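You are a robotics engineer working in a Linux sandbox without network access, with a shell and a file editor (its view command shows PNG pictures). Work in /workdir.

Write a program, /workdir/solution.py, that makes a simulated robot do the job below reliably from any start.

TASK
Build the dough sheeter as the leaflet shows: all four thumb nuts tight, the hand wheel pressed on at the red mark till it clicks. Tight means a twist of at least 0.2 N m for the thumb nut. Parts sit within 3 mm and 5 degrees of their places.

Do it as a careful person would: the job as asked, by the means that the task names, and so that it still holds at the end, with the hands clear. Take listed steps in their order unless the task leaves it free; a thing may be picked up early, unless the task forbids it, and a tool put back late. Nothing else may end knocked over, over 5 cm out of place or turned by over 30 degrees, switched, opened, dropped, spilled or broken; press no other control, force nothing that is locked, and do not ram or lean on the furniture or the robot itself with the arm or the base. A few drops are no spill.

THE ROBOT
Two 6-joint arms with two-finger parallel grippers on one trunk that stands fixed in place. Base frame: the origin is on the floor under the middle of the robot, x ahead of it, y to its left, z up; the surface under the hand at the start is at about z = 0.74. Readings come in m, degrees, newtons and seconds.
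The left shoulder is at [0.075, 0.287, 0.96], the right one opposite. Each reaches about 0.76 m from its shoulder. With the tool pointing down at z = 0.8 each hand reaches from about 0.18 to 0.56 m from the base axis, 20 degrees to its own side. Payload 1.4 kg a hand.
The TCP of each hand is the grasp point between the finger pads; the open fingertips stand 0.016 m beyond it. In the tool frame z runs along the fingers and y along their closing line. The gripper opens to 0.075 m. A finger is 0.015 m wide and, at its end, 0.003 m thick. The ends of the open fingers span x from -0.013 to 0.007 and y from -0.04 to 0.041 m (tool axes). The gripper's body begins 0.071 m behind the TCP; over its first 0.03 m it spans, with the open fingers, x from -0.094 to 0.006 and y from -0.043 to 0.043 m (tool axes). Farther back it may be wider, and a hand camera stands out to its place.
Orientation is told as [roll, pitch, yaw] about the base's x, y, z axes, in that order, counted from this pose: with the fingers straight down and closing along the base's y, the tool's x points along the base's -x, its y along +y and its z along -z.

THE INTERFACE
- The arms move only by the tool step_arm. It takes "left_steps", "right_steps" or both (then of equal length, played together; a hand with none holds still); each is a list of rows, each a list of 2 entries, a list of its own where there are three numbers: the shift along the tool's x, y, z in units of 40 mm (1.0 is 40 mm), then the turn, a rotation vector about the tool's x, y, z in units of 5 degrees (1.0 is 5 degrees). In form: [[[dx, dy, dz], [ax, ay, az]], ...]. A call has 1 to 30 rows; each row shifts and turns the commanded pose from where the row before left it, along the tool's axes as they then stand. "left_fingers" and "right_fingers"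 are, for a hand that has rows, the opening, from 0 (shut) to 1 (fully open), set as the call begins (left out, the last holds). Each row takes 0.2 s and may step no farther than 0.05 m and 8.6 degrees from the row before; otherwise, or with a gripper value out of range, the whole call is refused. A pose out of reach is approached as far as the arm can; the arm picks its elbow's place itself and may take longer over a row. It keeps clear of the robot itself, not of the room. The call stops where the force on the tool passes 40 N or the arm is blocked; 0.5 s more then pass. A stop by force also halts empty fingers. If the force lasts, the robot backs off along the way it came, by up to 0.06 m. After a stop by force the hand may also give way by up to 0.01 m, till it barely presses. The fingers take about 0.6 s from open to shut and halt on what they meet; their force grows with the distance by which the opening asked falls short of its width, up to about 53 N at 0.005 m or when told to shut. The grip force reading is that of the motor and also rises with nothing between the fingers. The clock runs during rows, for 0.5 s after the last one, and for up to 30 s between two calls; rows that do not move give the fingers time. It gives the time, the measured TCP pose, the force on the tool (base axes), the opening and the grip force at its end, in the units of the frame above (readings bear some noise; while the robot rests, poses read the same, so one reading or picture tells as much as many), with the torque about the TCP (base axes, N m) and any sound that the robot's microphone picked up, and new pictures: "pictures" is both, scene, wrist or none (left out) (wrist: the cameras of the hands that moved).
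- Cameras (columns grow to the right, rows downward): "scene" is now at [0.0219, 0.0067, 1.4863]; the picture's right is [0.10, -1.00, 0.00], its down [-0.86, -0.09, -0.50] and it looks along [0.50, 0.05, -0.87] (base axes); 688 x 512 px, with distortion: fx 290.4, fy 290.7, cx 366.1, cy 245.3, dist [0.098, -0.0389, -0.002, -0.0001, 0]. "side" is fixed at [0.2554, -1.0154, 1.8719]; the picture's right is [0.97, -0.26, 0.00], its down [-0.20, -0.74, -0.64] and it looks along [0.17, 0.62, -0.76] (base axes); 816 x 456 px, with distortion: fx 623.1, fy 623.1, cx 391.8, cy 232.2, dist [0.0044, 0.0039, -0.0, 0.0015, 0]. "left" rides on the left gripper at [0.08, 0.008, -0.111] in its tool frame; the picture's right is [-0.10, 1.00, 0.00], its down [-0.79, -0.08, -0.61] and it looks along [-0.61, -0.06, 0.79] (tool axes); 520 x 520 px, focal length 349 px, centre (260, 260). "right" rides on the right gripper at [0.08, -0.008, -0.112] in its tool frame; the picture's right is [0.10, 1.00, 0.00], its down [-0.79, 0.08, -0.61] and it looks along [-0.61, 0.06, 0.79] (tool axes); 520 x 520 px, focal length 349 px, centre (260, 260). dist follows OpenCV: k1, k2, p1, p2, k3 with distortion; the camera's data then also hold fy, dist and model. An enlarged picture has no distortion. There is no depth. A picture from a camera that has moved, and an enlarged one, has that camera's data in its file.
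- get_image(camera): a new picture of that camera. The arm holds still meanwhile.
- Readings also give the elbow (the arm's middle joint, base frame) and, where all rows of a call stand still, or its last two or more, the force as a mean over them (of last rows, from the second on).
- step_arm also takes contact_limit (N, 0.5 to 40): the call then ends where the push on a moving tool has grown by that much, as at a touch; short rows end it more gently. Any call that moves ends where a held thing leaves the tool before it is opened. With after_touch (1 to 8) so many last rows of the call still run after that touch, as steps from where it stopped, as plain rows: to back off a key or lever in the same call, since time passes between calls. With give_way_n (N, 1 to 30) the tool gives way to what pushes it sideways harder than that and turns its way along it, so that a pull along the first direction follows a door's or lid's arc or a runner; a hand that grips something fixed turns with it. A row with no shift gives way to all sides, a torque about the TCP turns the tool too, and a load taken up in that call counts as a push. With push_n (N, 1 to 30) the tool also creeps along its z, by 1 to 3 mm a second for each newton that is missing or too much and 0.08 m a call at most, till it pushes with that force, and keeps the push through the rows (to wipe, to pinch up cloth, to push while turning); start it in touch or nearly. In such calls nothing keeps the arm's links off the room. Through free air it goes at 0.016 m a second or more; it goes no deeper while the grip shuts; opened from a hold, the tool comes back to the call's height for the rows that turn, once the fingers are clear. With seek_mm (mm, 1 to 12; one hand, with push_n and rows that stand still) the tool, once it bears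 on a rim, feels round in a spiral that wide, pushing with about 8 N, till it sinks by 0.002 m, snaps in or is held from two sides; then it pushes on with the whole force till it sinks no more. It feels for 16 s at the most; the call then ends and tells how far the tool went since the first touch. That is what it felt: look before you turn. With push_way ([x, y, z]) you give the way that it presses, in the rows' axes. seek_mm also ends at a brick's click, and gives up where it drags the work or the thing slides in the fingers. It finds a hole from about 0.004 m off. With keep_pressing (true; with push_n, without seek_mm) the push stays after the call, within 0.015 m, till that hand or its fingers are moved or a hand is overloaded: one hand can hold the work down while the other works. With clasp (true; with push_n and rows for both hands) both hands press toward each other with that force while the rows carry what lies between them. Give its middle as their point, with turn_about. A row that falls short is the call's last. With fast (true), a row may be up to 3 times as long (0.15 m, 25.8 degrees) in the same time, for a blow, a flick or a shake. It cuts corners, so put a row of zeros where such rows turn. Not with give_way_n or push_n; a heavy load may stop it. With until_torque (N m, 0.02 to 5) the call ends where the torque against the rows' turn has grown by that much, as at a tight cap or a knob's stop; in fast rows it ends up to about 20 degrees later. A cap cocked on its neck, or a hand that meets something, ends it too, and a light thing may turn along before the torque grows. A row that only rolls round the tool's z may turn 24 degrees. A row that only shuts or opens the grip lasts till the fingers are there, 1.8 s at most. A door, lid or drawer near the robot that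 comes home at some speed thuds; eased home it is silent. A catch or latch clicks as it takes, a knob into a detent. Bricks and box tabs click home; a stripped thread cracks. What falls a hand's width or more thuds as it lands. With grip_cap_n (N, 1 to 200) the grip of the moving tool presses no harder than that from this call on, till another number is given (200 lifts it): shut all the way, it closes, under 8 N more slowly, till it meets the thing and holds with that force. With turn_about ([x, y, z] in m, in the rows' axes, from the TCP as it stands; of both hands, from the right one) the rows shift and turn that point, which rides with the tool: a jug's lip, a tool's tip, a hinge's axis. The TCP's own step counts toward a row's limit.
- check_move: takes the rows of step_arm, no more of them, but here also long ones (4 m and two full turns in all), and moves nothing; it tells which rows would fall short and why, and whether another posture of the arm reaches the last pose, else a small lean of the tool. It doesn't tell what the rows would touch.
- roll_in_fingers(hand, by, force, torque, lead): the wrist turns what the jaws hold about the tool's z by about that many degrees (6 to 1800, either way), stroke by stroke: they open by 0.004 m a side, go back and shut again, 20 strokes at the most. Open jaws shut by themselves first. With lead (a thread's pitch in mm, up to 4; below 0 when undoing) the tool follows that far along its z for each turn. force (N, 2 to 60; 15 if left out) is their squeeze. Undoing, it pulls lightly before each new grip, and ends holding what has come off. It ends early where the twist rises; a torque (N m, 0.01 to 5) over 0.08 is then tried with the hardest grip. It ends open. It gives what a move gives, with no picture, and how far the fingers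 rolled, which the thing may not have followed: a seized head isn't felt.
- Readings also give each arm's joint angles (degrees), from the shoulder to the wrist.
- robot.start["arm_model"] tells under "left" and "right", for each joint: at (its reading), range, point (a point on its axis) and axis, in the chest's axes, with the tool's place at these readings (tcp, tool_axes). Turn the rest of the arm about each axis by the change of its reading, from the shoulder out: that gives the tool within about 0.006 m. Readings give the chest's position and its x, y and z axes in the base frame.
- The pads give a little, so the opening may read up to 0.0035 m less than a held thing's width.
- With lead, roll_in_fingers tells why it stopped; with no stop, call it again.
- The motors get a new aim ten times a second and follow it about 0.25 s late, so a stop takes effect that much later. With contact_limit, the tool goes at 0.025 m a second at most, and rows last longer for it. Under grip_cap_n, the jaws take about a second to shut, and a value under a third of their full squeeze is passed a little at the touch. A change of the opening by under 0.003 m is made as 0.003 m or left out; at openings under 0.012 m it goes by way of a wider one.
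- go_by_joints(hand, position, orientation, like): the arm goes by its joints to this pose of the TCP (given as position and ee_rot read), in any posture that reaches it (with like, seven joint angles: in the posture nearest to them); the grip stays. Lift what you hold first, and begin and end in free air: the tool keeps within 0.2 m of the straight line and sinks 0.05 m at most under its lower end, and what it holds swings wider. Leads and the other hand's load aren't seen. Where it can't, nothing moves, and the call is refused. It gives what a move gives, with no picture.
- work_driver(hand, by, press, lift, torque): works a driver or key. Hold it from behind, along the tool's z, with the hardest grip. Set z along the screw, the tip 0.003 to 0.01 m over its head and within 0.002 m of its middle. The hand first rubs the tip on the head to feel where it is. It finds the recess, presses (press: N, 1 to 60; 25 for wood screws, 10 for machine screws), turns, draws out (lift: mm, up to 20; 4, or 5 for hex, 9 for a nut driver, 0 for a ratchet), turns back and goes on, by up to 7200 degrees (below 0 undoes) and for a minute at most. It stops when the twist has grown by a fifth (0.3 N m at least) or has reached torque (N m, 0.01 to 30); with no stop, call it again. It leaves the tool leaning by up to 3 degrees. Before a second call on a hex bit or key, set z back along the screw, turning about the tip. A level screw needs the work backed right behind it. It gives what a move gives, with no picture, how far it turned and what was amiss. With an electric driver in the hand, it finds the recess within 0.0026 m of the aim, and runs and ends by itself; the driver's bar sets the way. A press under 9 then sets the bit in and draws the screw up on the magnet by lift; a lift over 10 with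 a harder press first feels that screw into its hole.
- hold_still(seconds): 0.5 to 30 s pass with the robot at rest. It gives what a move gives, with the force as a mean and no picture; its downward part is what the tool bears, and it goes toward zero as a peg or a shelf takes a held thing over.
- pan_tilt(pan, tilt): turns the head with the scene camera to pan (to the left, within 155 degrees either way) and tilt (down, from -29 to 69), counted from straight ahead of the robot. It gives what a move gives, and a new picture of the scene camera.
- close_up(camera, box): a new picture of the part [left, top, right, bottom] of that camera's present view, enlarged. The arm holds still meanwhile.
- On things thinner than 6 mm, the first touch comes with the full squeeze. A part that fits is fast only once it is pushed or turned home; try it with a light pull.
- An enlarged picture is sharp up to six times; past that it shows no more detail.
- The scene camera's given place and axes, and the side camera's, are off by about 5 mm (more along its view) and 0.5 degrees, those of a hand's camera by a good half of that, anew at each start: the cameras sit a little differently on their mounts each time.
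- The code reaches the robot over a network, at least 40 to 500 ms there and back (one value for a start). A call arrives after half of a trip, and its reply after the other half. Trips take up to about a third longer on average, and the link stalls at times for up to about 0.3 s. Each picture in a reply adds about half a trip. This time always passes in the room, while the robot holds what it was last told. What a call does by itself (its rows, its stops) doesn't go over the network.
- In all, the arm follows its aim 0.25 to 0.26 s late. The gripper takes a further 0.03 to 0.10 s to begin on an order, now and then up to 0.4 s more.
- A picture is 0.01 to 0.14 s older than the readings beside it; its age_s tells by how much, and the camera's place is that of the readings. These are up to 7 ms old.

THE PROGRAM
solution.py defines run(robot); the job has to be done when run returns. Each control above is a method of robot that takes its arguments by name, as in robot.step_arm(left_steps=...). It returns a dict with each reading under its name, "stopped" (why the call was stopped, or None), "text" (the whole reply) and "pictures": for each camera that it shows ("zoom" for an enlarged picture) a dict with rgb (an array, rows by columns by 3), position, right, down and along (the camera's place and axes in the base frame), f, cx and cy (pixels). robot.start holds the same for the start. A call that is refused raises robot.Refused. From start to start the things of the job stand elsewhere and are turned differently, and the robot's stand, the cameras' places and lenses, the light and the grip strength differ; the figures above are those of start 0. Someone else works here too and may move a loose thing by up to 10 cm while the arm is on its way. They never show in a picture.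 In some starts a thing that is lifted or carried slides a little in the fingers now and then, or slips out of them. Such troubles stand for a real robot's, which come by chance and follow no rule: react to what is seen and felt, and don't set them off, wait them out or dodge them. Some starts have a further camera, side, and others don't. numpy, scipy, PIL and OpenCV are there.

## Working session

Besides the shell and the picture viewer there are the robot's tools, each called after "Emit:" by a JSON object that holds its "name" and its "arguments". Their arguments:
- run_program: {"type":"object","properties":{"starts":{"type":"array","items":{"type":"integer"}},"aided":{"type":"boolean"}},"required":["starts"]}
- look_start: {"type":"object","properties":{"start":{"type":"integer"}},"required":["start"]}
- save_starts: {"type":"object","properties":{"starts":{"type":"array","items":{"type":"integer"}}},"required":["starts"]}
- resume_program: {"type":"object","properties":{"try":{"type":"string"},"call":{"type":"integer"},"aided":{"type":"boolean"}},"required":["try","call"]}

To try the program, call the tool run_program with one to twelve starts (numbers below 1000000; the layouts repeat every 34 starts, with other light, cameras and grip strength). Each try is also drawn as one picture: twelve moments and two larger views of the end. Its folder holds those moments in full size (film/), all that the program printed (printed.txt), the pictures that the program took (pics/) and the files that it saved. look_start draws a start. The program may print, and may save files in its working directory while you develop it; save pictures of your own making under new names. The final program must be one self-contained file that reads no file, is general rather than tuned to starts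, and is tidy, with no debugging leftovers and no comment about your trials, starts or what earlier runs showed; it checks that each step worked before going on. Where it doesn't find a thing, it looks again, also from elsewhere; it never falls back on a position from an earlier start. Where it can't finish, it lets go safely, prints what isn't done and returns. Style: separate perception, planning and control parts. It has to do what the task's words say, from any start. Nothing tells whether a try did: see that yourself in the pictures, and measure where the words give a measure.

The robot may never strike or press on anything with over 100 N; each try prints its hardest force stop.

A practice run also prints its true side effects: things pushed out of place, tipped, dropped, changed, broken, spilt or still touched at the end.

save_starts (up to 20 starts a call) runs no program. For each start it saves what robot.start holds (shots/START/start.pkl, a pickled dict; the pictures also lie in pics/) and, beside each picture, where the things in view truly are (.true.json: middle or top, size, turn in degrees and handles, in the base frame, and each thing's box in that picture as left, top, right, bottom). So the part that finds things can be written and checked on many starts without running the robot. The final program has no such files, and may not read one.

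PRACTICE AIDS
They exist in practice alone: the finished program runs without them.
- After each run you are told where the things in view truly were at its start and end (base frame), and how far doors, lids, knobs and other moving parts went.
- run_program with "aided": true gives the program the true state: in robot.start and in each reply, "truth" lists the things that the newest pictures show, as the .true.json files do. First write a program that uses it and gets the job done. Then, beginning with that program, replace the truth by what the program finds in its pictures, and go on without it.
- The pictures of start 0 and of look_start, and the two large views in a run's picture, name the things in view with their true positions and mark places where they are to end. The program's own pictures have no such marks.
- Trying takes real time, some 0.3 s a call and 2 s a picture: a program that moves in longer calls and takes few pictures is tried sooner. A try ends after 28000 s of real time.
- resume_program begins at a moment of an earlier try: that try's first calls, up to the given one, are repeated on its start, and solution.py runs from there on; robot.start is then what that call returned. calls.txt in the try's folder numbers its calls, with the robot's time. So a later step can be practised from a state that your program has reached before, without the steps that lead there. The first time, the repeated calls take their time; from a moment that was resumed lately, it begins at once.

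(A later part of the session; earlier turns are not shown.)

View /tmp/a.png

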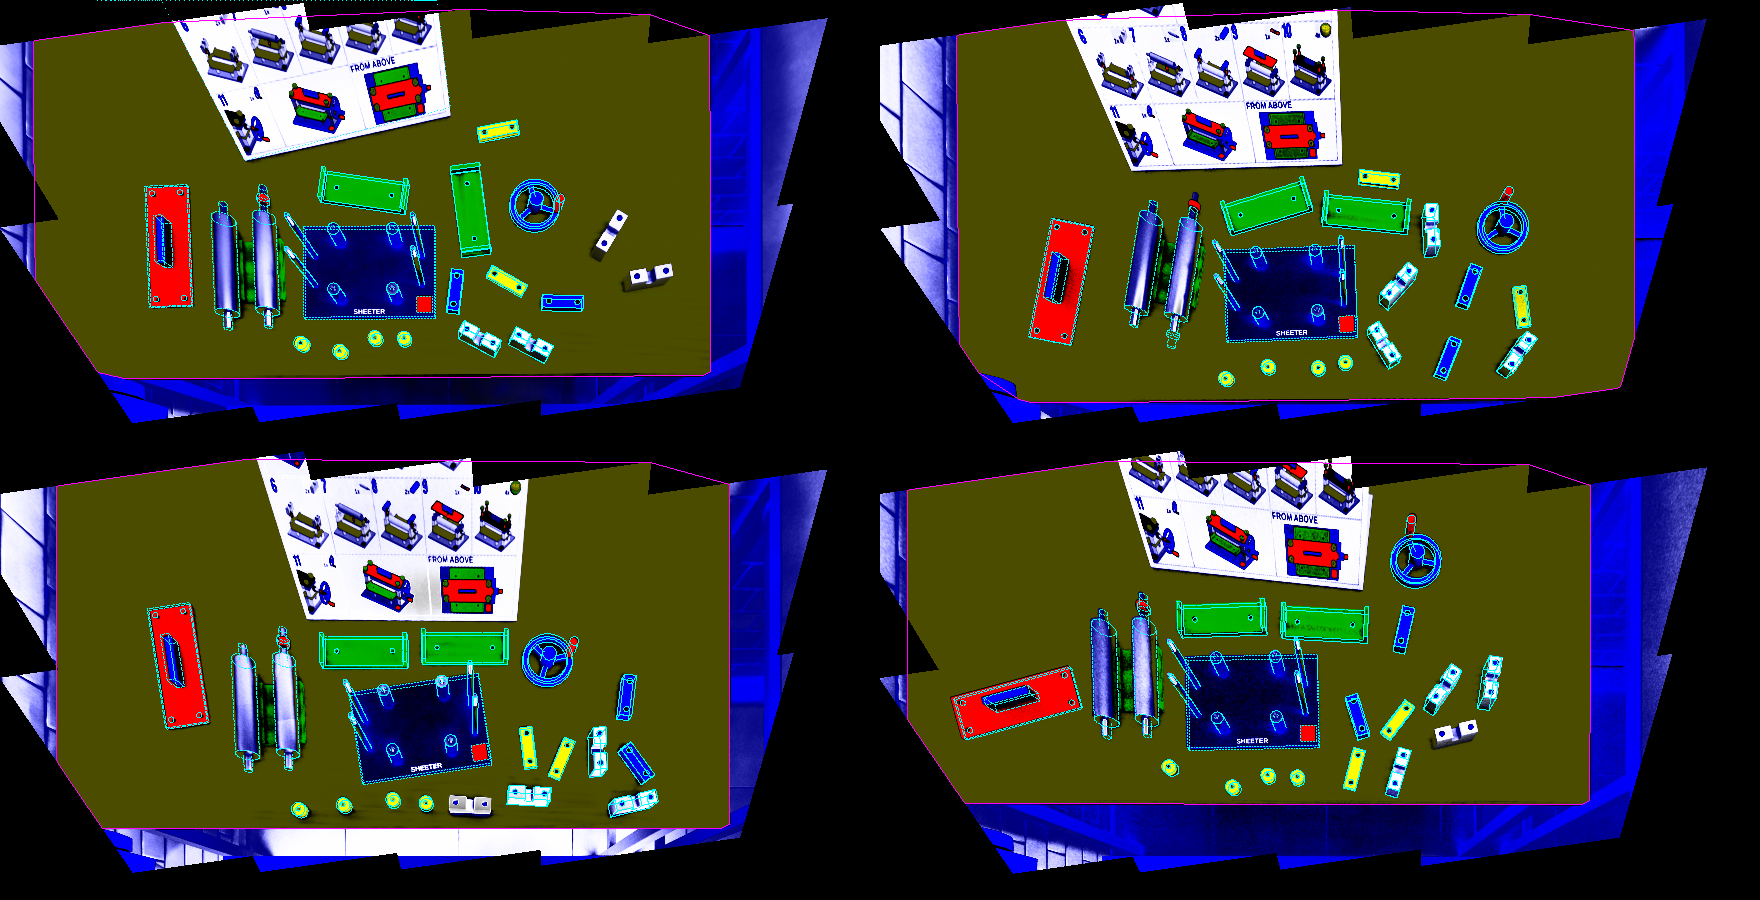

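```bash
cd /workdir; ls; ls dev src runs; wc -l src/* dev/*; cat src/a_geom.py
```

```text
dev
pics
runs
shots
solution.py
src
start0
dev:
__pycache__
_all.py
core.py
kin.py
models0.py
sheet.py
t1.py
t2.py
t3.py
t4.py
t5.py
t6.py
xlib.py

runs:
002_start1
003_start0
004_start0
005_start0
006_start0
007_start12
007_start14
007_start2
007_start7

src:
a_geom.py
b_parts.py
c_vision.py
d_survey.py
    221 src/a_geom.py
     96 src/b_parts.py
    213 src/c_vision.py
    164 src/d_survey.py
      0 dev/__pycache__
    694 dev/_all.py
     25 dev/core.py
     38 dev/kin.py
     56 dev/models0.py
     11 dev/sheet.py
     38 dev/t1.py
     76 dev/t2.py
     10 dev/t3.py
     16 dev/t4.py
     30 dev/t5.py
     31 dev/t6.py
     48 dev/xlib.py
   1767 total
import collections
import itertools

import cv2
import numpy as np
from scipy.spatial.transform import Rotation

MM = 0.001
DEG = np.pi / 180
TABLE_Z = 0.74
SIDE = {'left': 1, 'right': -1}
TOOL_DOWN = np.diag([-1.0, 1.0, -1.0])
UP = np.array([0.0, 0.0, 1.0])


# ======================================================================================
# Geometry
# ======================================================================================

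def rot_x(a):
    c, s = np.cos(a), np.sin(a)
    return np.array([[1, 0, 0], [0, c, -s], [0, s, c]])


def rot_y(a):
    c, s = np.cos(a), np.sin(a)
    return np.array([[c, 0, s], [0, 1, 0], [-s, 0, c]])


def rot_z(a):
    c, s = np.cos(a), np.sin(a)
    return np.array([[c, -s, 0], [s, c, 0], [0, 0, 1]])


def rot_of(vector):
    return cv2.Rodrigues(np.array(vector, float))[0]


def vector_of(rot):
    return Rotation.from_matrix(rot).as_rotvec()


def frame(at=(0, 0, 0), rot=None):
    pose = np.eye(4)
    pose[:3, 3] = at
    if rot is not None:
        pose[:3, :3] = rot
    return pose


def flat(x, y, yaw, z=TABLE_Z):
    return frame((x, y, z), rot_z(yaw))


def inverse(pose):
    return frame(-pose[:3, :3].T @ pose[:3, 3], pose[:3, :3].T)


def carry(pose, points):
    return np.asarray(points, float) @ pose[:3, :3].T + pose[:3, 3]


def shifted(pose, by):
    return frame(pose[:3, 3] + by, pose[:3, :3])


def nudged(pose, twist):
    """The pose shifted by twist[:3] and turned by twist[3:] about its own origin (outer axes)."""
    return frame(pose[:3, 3] + twist[:3], rot_of(twist[3:]) @ pose[:3, :3])


def twist_between(a, b):
    return np.r_[b[:3, 3] - a[:3, 3], vector_of(b[:3, :3] @ a[:3, :3].T)]


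def gap_between(a, b):
    twist = twist_between(a, b)
    return np.linalg.norm(twist[:3]), np.linalg.norm(twist[3:])


def yaw_of(pose):
    return np.arctan2(pose[1, 0], pose[0, 0])


def wrapped(angle, period=2 * np.pi):
    return (angle + period / 2) % period - period / 2


def unit(v):
    return v / np.maximum(np.linalg.norm(v, axis=-1, keepdims=True), 1e-12)


def corner_distance(a, b):
    return np.hypot(np.maximum(a, 0), np.maximum(b, 0)) + np.minimum(np.maximum(a, b), 0)


class Shape:
    """A rigid thing made of boxes and cylinders, with the edges that a camera sees on it. Sizes are given in mm."""

    def __init__(self, spacing=2.0):
        self.spacing = spacing * MM
        self.boxes, self.cylinders, self.hoops = [], [], []
        self.points, self.tangents = np.zeros((0, 3)), np.zeros((0, 3))
        self.flanks = []
        self.low, self.high = np.full(3, np.inf), np.full(3, -np.inf)

    def _steps(self, length):
        n = max(1, int(round(length / self.spacing)))
        return (np.arange(n) + 0.5) / n

    def _add_edge(self, points, tangents):
        self.points = np.vstack([self.points, points])
        self.tangents = np.vstack([self.tangents, np.broadcast_to(tangents, points.shape)])

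    def _grow(self, low, high):
        self.low, self.high = np.minimum(self.low, low), np.maximum(self.high, high)

    def line(self, a, b):
        a, b = np.array(a) * MM, np.array(b) * MM
        self._add_edge(a + self._steps(np.linalg.norm(b - a))[:, None] * (b - a), unit(b - a))
        return self

    def loop(self, corners):
        for a, b in zip(corners, corners[1:] + corners[:1]):
            self.line(a, b)
        return self

    def rectangle(self, x0, x1, y0, y1, z):
        return self.loop([(x0, y0, z), (x1, y0, z), (x1, y1, z), (x0, y1, z)])

    def ring(self, centre, radius, axis=2):
        u, v = np.eye(3)[(axis + 1) % 3], np.eye(3)[(axis + 2) % 3]
        a = 2 * np.pi * self._steps(max(2 * np.pi * radius * MM, 16 * self.spacing))[:, None]
        self._add_edge((np.array(centre) + radius * (np.cos(a) * u + np.sin(a) * v)) * MM, np.cos(a) * v - np.sin(a) * u)
        return self

    def box(self, x0, x1, y0, y1, z0, z1, edges=True):
        self.boxes.append((np.array([x0, y0, z0]) * MM, np.array([x1, y1, z1]) * MM))
        self._grow(*self.boxes[-1])
        if edges:
            self.rectangle(x0, x1, y0, y1, z0).rectangle(x0, x1, y0, y1, z1)
            for x, y in itertools.product((x0, x1), (y0, y1)):
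                self.line((x, y, z0), (x, y, z1))
        return self

    def cylinder(self, foot, radius, length, axis=2, rings=(0, 1), solid=True):
        along = np.eye(3)[axis]
        for end in rings:
            self.ring(np.array(foot) + end * length * along, radius, axis)
        foot, radius, length = np.array(foot) * MM, radius * MM, length * MM
        self.flanks.append((foot + self._steps(length)[:, None] * length * along, radius, axis))
        self._grow(foot - radius * (1 - along), foot + radius * (1 - along) + length * along)
        if solid:
            self.cylinders.append((foot, radius, length, axis))
        return self

    def hoop(self, radius, half, z0, z1):
        """A solid ring about the z axis, without edges of its own."""
        self.hoops.append(np.array([radius, half, z0, z1]) * MM)
        self._grow(np.array([-radius - half, -radius - half, z0]) * MM, np.array([radius + half, radius + half, z1]) * MM)
        return self

    def edges(self, eye):
        """Points and tangents of the sharp edges, and of the round parts' outlines as seen from eye."""
        points, tangents = [self.points], [self.tangents]
        for spine, radius, axis in self.flanks:
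            along = np.eye(3)[axis]
            out = (eye - spine[0]) * (1 - along)
            k = radius / max(np.linalg.norm(out), radius * 1.01)
            for sign in (-1, 1):
                points.append(spine + radius * (k * unit(out) + sign * np.sqrt(1 - k * k) * np.cross(along, unit(out))))
                tangents.append(np.broadcast_to(along, spine.shape))
        return np.vstack(points), np.vstack(tangents)

    def hides(self, eye, points, skin=0.15 * MM):
        """Which of the points lie behind this shape as seen from eye."""
        ray = points - eye
        ray[np.abs(ray) < 1e-9] = 1e-9

        def slab(low, high, rays):
            a, b = (low - eye) / rays, (high - eye) / rays
            return np.minimum(a, b), np.maximum(a, b)

        enter, leave = slab(self.low, self.high, ray)
        near = np.flatnonzero(np.maximum(enter.max(1), 0) < np.minimum(leave.min(1), 1))
        hidden = np.zeros(len(points), bool)
        if not len(near):
            return hidden
        ray = ray[near]
        for low, high in self.boxes:
            enter, leave = slab(low + skin, high - skin, ray)
            hidden[near] |= np.maximum(enter.max(1), 0) < np.minimum(leave.min(1), 1)
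        for foot, radius, length, axis in self.cylinders:
            across = 1 - np.eye(3)[axis]
            o, d = (eye - foot) * across, ray * across
            a, b = (d * d).sum(1), d @ o
            square = b * b - a * (o @ o - (radius - skin) ** 2)
            root = np.sqrt(np.maximum(square, 0))
            enter, leave = slab(foot + skin, foot + length - skin, ray)
            hidden[near] |= (square > 0) & (np.maximum(np.maximum((-b - root) / a, enter[:, axis]), 0)
                                            < np.minimum(np.minimum((root - b) / a, leave[:, axis]), 1))
        for radius, half, z0, z1 in self.hoops:
            for z in np.linspace(z0 + MM, z1 - MM, 3):
                t = (z - eye[2]) / ray[:, 2]
                hidden[near] |= (t > 0) & (t < 1) & (np.abs(np.hypot(*(eye[:2] + t[:, None] * ray[:, :2]).T) - radius) < half)
        return hidden

    def distance(self, points):
        """Signed distance of the points from the shape."""
        best = np.full(len(points), np.inf)
        for low, high in self.boxes:
            q = np.maximum(low - points, points - high)
            best = np.minimum(best, np.linalg.norm(np.maximum(q, 0), axis=1) + np.minimum(q.max(1), 0))
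        for foot, radius, length, axis in self.cylinders:
            d = points - foot
            best = np.minimum(best, corner_distance(np.hypot(d[:, (axis + 1) % 3], d[:, (axis + 2) % 3]) - radius,
                                                    np.maximum(-d[:, axis], d[:, axis] - length)))
        for radius, half, z0, z1 in self.hoops:
            best = np.minimum(best, corner_distance(np.abs(np.hypot(points[:, 0], points[:, 1]) - radius) - half,
                                                    np.maximum(z0 - points[:, 2], points[:, 2] - z1)))
        return bestwc: dev/__pycache__: Is a directory
```

```bash
cd /workdir; cat src/b_parts.py src/c_vision.py
```

```text
# ======================================================================================
# The kit: shapes (long side along x, foot at z = 0) and places on the base
# ======================================================================================

CORNERS = list(itertools.product((-1, 1), (-1, 1)))
STUD_X, STUD_Y, STUD_TOP = 28, 105, 128
POST_X, POST_Y, POST_TOP, PIN_TOP = 56, 55, 52, 59


def base_shape():
    shape = Shape(3).box(-89.6, 89.6, -129.5, 129.5, 0, 10).rectangle(-81.6, -49.6, -125.5, -93.5, 10)
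    shape.spacing = 1.5 * MM
    for a, b in CORNERS:
        shape.cylinder((a * POST_X, b * POST_Y, 10), 11, POST_TOP - 10.3, rings=(1,))
        shape.cylinder((a * POST_X, b * POST_Y, POST_TOP), 3.9, PIN_TOP - POST_TOP - 1, rings=())
        shape.cylinder((a * STUD_X, b * STUD_Y, 10), 5, 98, rings=())
        shape.cylinder((a * STUD_X, b * STUD_Y, 109), 4, STUD_TOP - 110, rings=())
        shape.ring((a * STUD_X, b * STUD_Y, STUD_TOP), 3)
    return shape


def block_shape():
    shape = Shape(1.5).box(-40, 40, -12, 12, 0, 21, False).rectangle(-40, 40, -12, 12, 0)
    for a in (-1, 1):
        shape.box(*sorted((a * 7.8, a * 40)), -12, 12, 0, 36, False).ring((a * STUD_X, 0, 36), 5.2)
        shape.loop([(a * 8.2, -12, 36), (a * 40, -12, 36), (a * 40, 12, 36), (a * 8.2, 12, 36)])
        shape.line((-4, a * 12, 21), (4, a * 12, 21))
        for b in (-12, 12):
            shape.line((a * 40, b, 0), (a * 40, b, 36)).line((a * 7.8, b, 25), (a * 7.8, b, 34))
    return shape


def bar_shape(height):
    shape = Shape(1.5).box(-40, 40, -12, 12, 0.2, height - 0.2)
    return shape.ring((STUD_X, 0, height), 5.4).ring((-STUD_X, 0, height), 5.4)


def board_shape():
    shape = Shape(2).box(-85, 85, -29, 29, 0, 8, False).rectangle(-85, 85, -29, 29, 0.3)
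    for a in (-1, 1):
        lip = sorted((a * 85, a * 77.2))
        shape.box(*lip, -29, 29, 8, 18, False).rectangle(*lip, -29, 29, 17.7).ring((a * POST_Y, 0, 7.9), 4.4)
        shape.line((a * 77.2, -29, 8), (a * 77.2, 29, 8)).line((-77, a * 29, 7.8), (77, a * 29, 7.8))
        for b in (-29, 29):
            shape.line((a * 85, b, 0), (a * 85, b, 18))
    return shape


def guard_shape():
    shape = Shape(2.5).box(-120, 120, -42, 42, 0.2, 3.8).box(-44.3, 44.3, -7.9, 7.9, 4, 27)
    for a, b in CORNERS:
        shape.ring((a * STUD_Y, b * STUD_X, 4), 5.3)
    return shape


def nut_shape():
    return Shape(1.5).cylinder((0, 0, 0), 13.2, 14).ring((0, 0, 14), 4)


def roller_shape(driven):
    """A roller's origin lies on its axis; the red collar is at +x."""
    shape = Shape(2.5).cylinder((-90.5, 0, 0), 20, 181, 0).cylinder((-120.5, 0, 0), 6.9, 30, 0, rings=(0,))
    shape.cylinder((90.5, 0, 0), 6.9, 30, 0, rings=() if driven else (1,))
    if driven:
        shape.cylinder((120.5, 0, 0), 10.8, 9, 0).cylinder((129.5, 0, 0), 6.9, 19.5, 0, rings=(1,))
    return shape


def wheel_shape():
    shape = Shape(2).ring((0, 0, 10.6), 49.1).ring((0, 0, 2), 49.9).ring((0, 0, 10.6), 39).ring((0, 0, 2), 39)
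    shape.cylinder((0, 0, 0), 13.5, 25.3, rings=(1,)).cylinder((44, 0, 16), 8.2, 27, rings=(1,))
    for k, side in itertools.product(range(3), (-4.5, 4.5)):
        shape.line(rot_z(k * 120 * DEG) @ (15, side, 8.3), rot_z(k * 120 * DEG) @ (38, side, 8.3))
    shape.box(0, 40, -4.4, 4.4, 1, 8.2, False)
    return shape.hoop(44.5, 5.2, 1, 11)


def cradle_shape():
    shape = Shape(3).box(-60, 60, -64, 64, 0, 6, False)
    for y in (-61, -18, 18, 61):
        shape.box(-60, 60, y - 3, y + 3, 0, 14, False)
    return shape


def leaflet_shape():
    """The leaflet's face; it stands on its -x edge and leans back."""
    return Shape(6).box(0, 298, -210, 210, -3, 0, False).rectangle(0, 298, -210, 210, 0)


LEAFLET_LEAN = frame((0, 0, 2 * MM), rot_y(-60 * DEG))
BASE, CRADLE = base_shape(), cradle_shape()
SHAPES = {'base': BASE, 'block': block_shape(), 'spacer': bar_shape(8), 'clamp': bar_shape(16),
          'board': board_shape(), 'guard': guard_shape(), 'nut': nut_shape(), 'wheel': wheel_shape(),
          'plain': roller_shape(False), 'drive': roller_shape(True), 'leaflet': leaflet_shape()}


# ======================================================================================
# Perception: fitting shapes to the edges in a picture
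# ======================================================================================

class View:
    """A picture without distortion; pose is the camera's place as best known (x right, y down, z along)."""

    def __init__(self, picture, pose=None):
        self.rgb = picture['rgb']
        self.f, self.centre = picture['f'], np.array([picture['cx'], picture['cy']]) - 0.5
        self.given = frame(picture['position'], Rotation.from_matrix(
            np.column_stack([picture['right'], picture['down'], picture['along']])).as_matrix())
        self.pose = self.given if pose is None else pose
        self.size = np.array(self.rgb.shape[1::-1])
        self.smooth = cv2.GaussianBlur(self.rgb.astype(np.float32), (0, 0), 0.8)
        self.floor = 0.2 * float(np.percentile(self.smooth[::4, ::4].mean(2), 85)) + 5
        self.blind = np.zeros(self.rgb.shape[:2], bool)
        self.maps = None, None

    def pixels(self, local):
        return self.centre + self.f * local[..., :2] / np.maximum(local[..., 2:], 1e-3)

    def project(self, points):
        return self.pixels(carry(inverse(self.pose), points))

    def shows(self, pixels, border=3):
        inside = ((pixels >= border) & (pixels < self.size - 1 - border)).all(-1)
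        column, row = np.moveaxis(np.clip(np.rint(pixels), 0, self.size - 1).astype(int), -1, 0)
        return inside & ~self.blind[row, column]

    def sample(self, image, pixels):
        pixels = pixels.astype(np.float32)
        return cv2.remap(image, pixels[..., 0], pixels[..., 1], cv2.INTER_LINEAR, borderMode=cv2.BORDER_REPLICATE)

    def visible_edges(self, bodies, others=(), most=900):
        """Edge points, tangents and owners of the bodies, (shape, pose) pairs, that nothing hides."""
        eye, camera = self.pose[:3, 3], inverse(self.pose)
        found = [np.zeros((0, 7))]
        for k, (shape, at) in enumerate(bodies):
            p, t = shape.edges(carry(inverse(at), eye))
            found.append(np.column_stack([carry(at, p), t @ at[:3, :3].T, np.full(len(p), k)]))
        found = np.vstack(found)
        local = carry(camera, found[:, :3])
        end_on = np.abs((unit(found[:, :3] - eye) * found[:, 3:6]).sum(1)) > 0.97
        found = thinned(found[(local[:, 2] > 0.02) & self.shows(self.pixels(local)) & ~end_on], 2 * most)
        for shape, at in list(bodies) + list(others):
            back = inverse(at)
            found = found[~shape.hides(carry(back, eye), carry(back, found[:, :3]))]
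        found = thinned(found, most)
        return found[:, :3], found[:, 3:6], found[:, 6].astype(int)

    def normals(self, local, tangents):
        along = unit(self.pixels(local + 1e-4 * tangents) - self.pixels(local))
        return along[:, ::-1] * (-1, 1)

    def contrast(self, pixels, normals, reach):
        """Relative contrast across each edge at whole-pixel offsets from -reach to reach."""
        offsets = np.arange(-reach - 1, reach + 2)
        line = pixels[:, None] + offsets[None, :, None] * normals[:, None]
        along = (normals[:, ::-1] * (-1, 1))[:, None]
        before, here, after = (self.sample(self.smooth, line + k * along) for k in (-1.5, 0, 1.5))
        mean = (before + here + after) / 3
        across = np.linalg.norm(mean[:, 2:] - mean[:, :-2], axis=2) / 2
        sideways = np.linalg.norm(after - before, axis=2)[:, 1:-1] / 3
        level = cv2.blur(mean.mean(2), (7, 1))[:, 1:-1] + self.floor
        return np.maximum(across - sideways, 0) / level * self.shows(line[:, 1:-1], 1)

    def match(self, pixels, normals, spread):
        """For each edge point the offset to the most likely edge in the picture, and a weight."""
        reach = int(np.ceil(2.5 * spread)) + 1
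        c = self.contrast(pixels, normals, reach)
        left, mid, right = c[:, :-2], c[:, 1:-1], c[:, 2:]
        peak = (mid >= left) & (mid > right) & (mid > 0.02) & (left > 0) & (right > 0)
        offset = np.arange(1 - reach, reach) + 0.5 * (left - right) / np.minimum(left - 2 * mid + right, -1e-9) * peak
        strength = np.minimum(mid / 0.1, 1) * peak
        best = np.argmax(np.sqrt(np.minimum(mid, 0.25)) * strength * np.exp(-0.5 * (offset / spread) ** 2), 1)
        rows = np.arange(len(c))
        return offset[rows, best], strength[rows, best]

    def edge_maps(self, blur):
        """Contrast of the picture across edges of twelve directions, widened by blur pixels."""
        if self.maps[0] != blur:
            dx, dy = (cv2.Sobel(self.smooth, cv2.CV_32F, *d, ksize=3) / 8 for d in ((1, 0), (0, 1)))
            level = cv2.blur(self.smooth.mean(2), (7, 7)) + self.floor
            xx, xy, yy = (dx * dx).sum(2), (dx * dy).sum(2), (dy * dy).sum(2)
            strength = np.minimum(np.sqrt(xx + yy) / level / 0.12, 1) * ~self.blind
            angle = 0.5 * np.arctan2(2 * xy, xx - yy)
            ways = ((strength * np.exp(3 * np.cos(2 * angle - k * np.pi / 6) - 3)).astype(np.float32) for k in range(12))
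            self.maps = blur, np.array([cv2.GaussianBlur(w, (0, 0), blur) - 0.7 * cv2.blur(w, (int(12 * blur) | 1,) * 2)
                                        for w in ways])
        return self.maps[1]

    def slopes(self, local, normals, pivot):
        """How the edge points move across their edges with a twist about pivot (camera axes)."""
        z = local[:, 2:]
        pull = self.f / z * np.column_stack([normals, -(normals * local[:, :2]).sum(1, keepdims=True) / z])
        return np.stack([pull, np.cross(local - pivot, pull)], 1)

    def agreement(self, bodies, others=(), within=1.5):
        """For each body, how many of its visible edge points lie on an edge of the picture, and how many there are."""
        points, tangents, owner = self.visible_edges(bodies, others, 1500)
        hits = np.zeros(len(points))
        if len(points):
            local = carry(inverse(self.pose), points)
            offset, weight = self.match(self.pixels(local), self.normals(local, tangents @ self.pose[:3, :3]), within)
            hits = (np.abs(offset) < within) * np.minimum(2 * weight, 1)
        return np.bincount(owner, hits, len(bodies)), np.bincount(owner, minlength=len(bodies))

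    def share(self, bodies, others=(), within=1.5):
        hits, counts = self.agreement(bodies, others, within)
        return hits.sum() / (counts.sum() + 5)


def thinned(rows, most):
    return rows if len(rows) <= most else rows[np.linspace(0, len(rows) - 1, most).astype(int)]


def twist_pose(twist):
    return frame(twist[:3], rot_of(twist[3:]))


Fit = collections.namedtuple('Fit', 'motion covariance poses')


def fit_edges(views, bodies, others, pivot, sigma, slack=None, start=None, spreads=(5, 3, 2, 1.3)):
    """Lays the bodies on the edges in the views.

    They move as one group by a twist in the axes of the frame pivot, whose expected size is sigma; where slack gives
    such sizes for each body, each also moves by itself in its own axes. The answer holds the group's motion (a pose
    to apply from the left), the covariance of its twist, and the bodies' poses before that motion.
    """
    sizes = np.maximum(np.array([sigma] + list(slack or ()), float), 1e-7).ravel()
    twists = np.zeros(len(sizes))
    if start is not None:
        twists[:6] = start
    normal = np.eye(len(sizes))

    def state():
        own = [at @ twist_pose(twists[6 * k + 6:6 * k + 12]) if slack else at for k, (_, at) in enumerate(bodies)]
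        return pivot @ twist_pose(twists[:6]) @ inverse(pivot), own

    def measure(view, points, tangents, owner, spread):
        motion, own = state()
        to_camera = inverse(view.pose) @ motion
        each = (to_camera @ np.array(own))[owner]
        local = np.einsum('nij,nj->ni', each[:, :3, :3], points) + each[:, :3, 3]
        normals = view.normals(local, np.einsum('nij,nj->ni', each[:, :3, :3], tangents))
        slopes = np.zeros((len(points), len(sizes) // 6, 2, 3))
        group = to_camera @ pivot
        slopes[:, 0] = view.slopes(local, normals, group[:3, 3]) @ view.pose[:3, :3].T @ pivot[:3, :3]
        if slack:
            slopes[np.arange(len(points)), owner + 1] = view.slopes(local, normals, each[:, :3, 3]) @ each[:, :3, :3]
        return (slopes.reshape(len(points), -1) * sizes, *view.match(view.pixels(local), normals, spread))

    for spread in spreads:
        motion, own = state()
        now = [(shape, motion @ at) for (shape, _), at in zip(bodies, own)]
        back = np.array([inverse(at) for _, at in now])
        seen = []
        for view in views:
            points, tangents, owner = view.visible_edges(now, others)
            if len(points) >= 8:
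                seen.append((view, np.einsum('nij,nj->ni', back[owner, :3, :3], points) + back[owner, :3, 3],
                             np.einsum('nij,nj->ni', back[owner, :3, :3], tangents), owner))
        for _ in range(3 if seen else 0):
            slopes, offset, strength = (np.concatenate(x) for x in zip(*(measure(*one, spread) for one in seen)))
            step = np.zeros(len(sizes))
            for _ in range(3):
                weight = strength / (1 + ((offset - slopes @ step) / (0.7 * spread)) ** 2) ** 2 / (2 + spread ** 2)
                normal = slopes.T @ (slopes * weight[:, None]) + np.eye(len(sizes))
                step = np.linalg.solve(normal, slopes.T @ (weight * offset) - twists / sizes)
            twists += step * sizes
    motion, own = state()
    return Fit(motion, (np.linalg.inv(normal) * np.outer(sizes, sizes))[:6, :6], own)


def search_twist(view, bodies, others, pivot, twists, blur, keep=3):
    """Of many candidate twists (as in fit_edges), the few distinct ones whose edges fall best on the picture's."""
    points, tangents, _ = view.visible_edges(bodies, others, 300)
    if len(points) < 8:
        return [np.zeros(6)]
    maps = view.edge_maps(blur)
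    points, tangents = carry(inverse(pivot), points), tangents @ pivot[:3, :3]
    to_camera = inverse(view.pose) @ pivot
    scores = np.zeros(len(twists))
    turns, group = np.unique(twists[:, 3:], axis=0, return_inverse=True)
    for k, turn in enumerate(turns):
        rows = np.flatnonzero(group.ravel() == k)
        turned = to_camera @ frame(rot=rot_of(turn))
        local = carry(turned, points)
        normals = view.normals(local, tangents @ turned[:3, :3].T)
        way = np.rint(np.arctan2(normals[:, 1], normals[:, 0]) / np.pi * 12).astype(int) % 12
        pixels = view.pixels(local[None] + (twists[rows, :3] @ to_camera[:3, :3].T)[:, None])
        inside = ((pixels >= 0) & (pixels < view.size - 1)).all(2)
        pixels = np.clip(np.rint(pixels), 0, view.size - 1).astype(int)
        scores[rows] = (maps[way[None], pixels[..., 1], pixels[..., 0]] * inside).mean(1)
    chosen, seen = [], []
    for k in np.argsort(-scores)[:400]:
        pixels = view.pixels(carry(to_camera @ frame(twists[k, :3], rot_of(twists[k, 3:])), points[::8]))
        if all(np.linalg.norm(pixels - other, axis=1).mean() > 3 * blur for other in seen):
            chosen.append(twists[k])
            seen.append(pixels)
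            if len(chosen) == keep:
                break
    return chosen


def twist_grid(*spans):
    """All combinations of six spans, each a pair (reach, step) or None."""
    values = [[0.0] if s is None else np.arange(-int(s[0] / s[1]), int(s[0] / s[1]) + 1) * s[1] for s in spans]
    return np.array(list(itertools.product(*values)))
```

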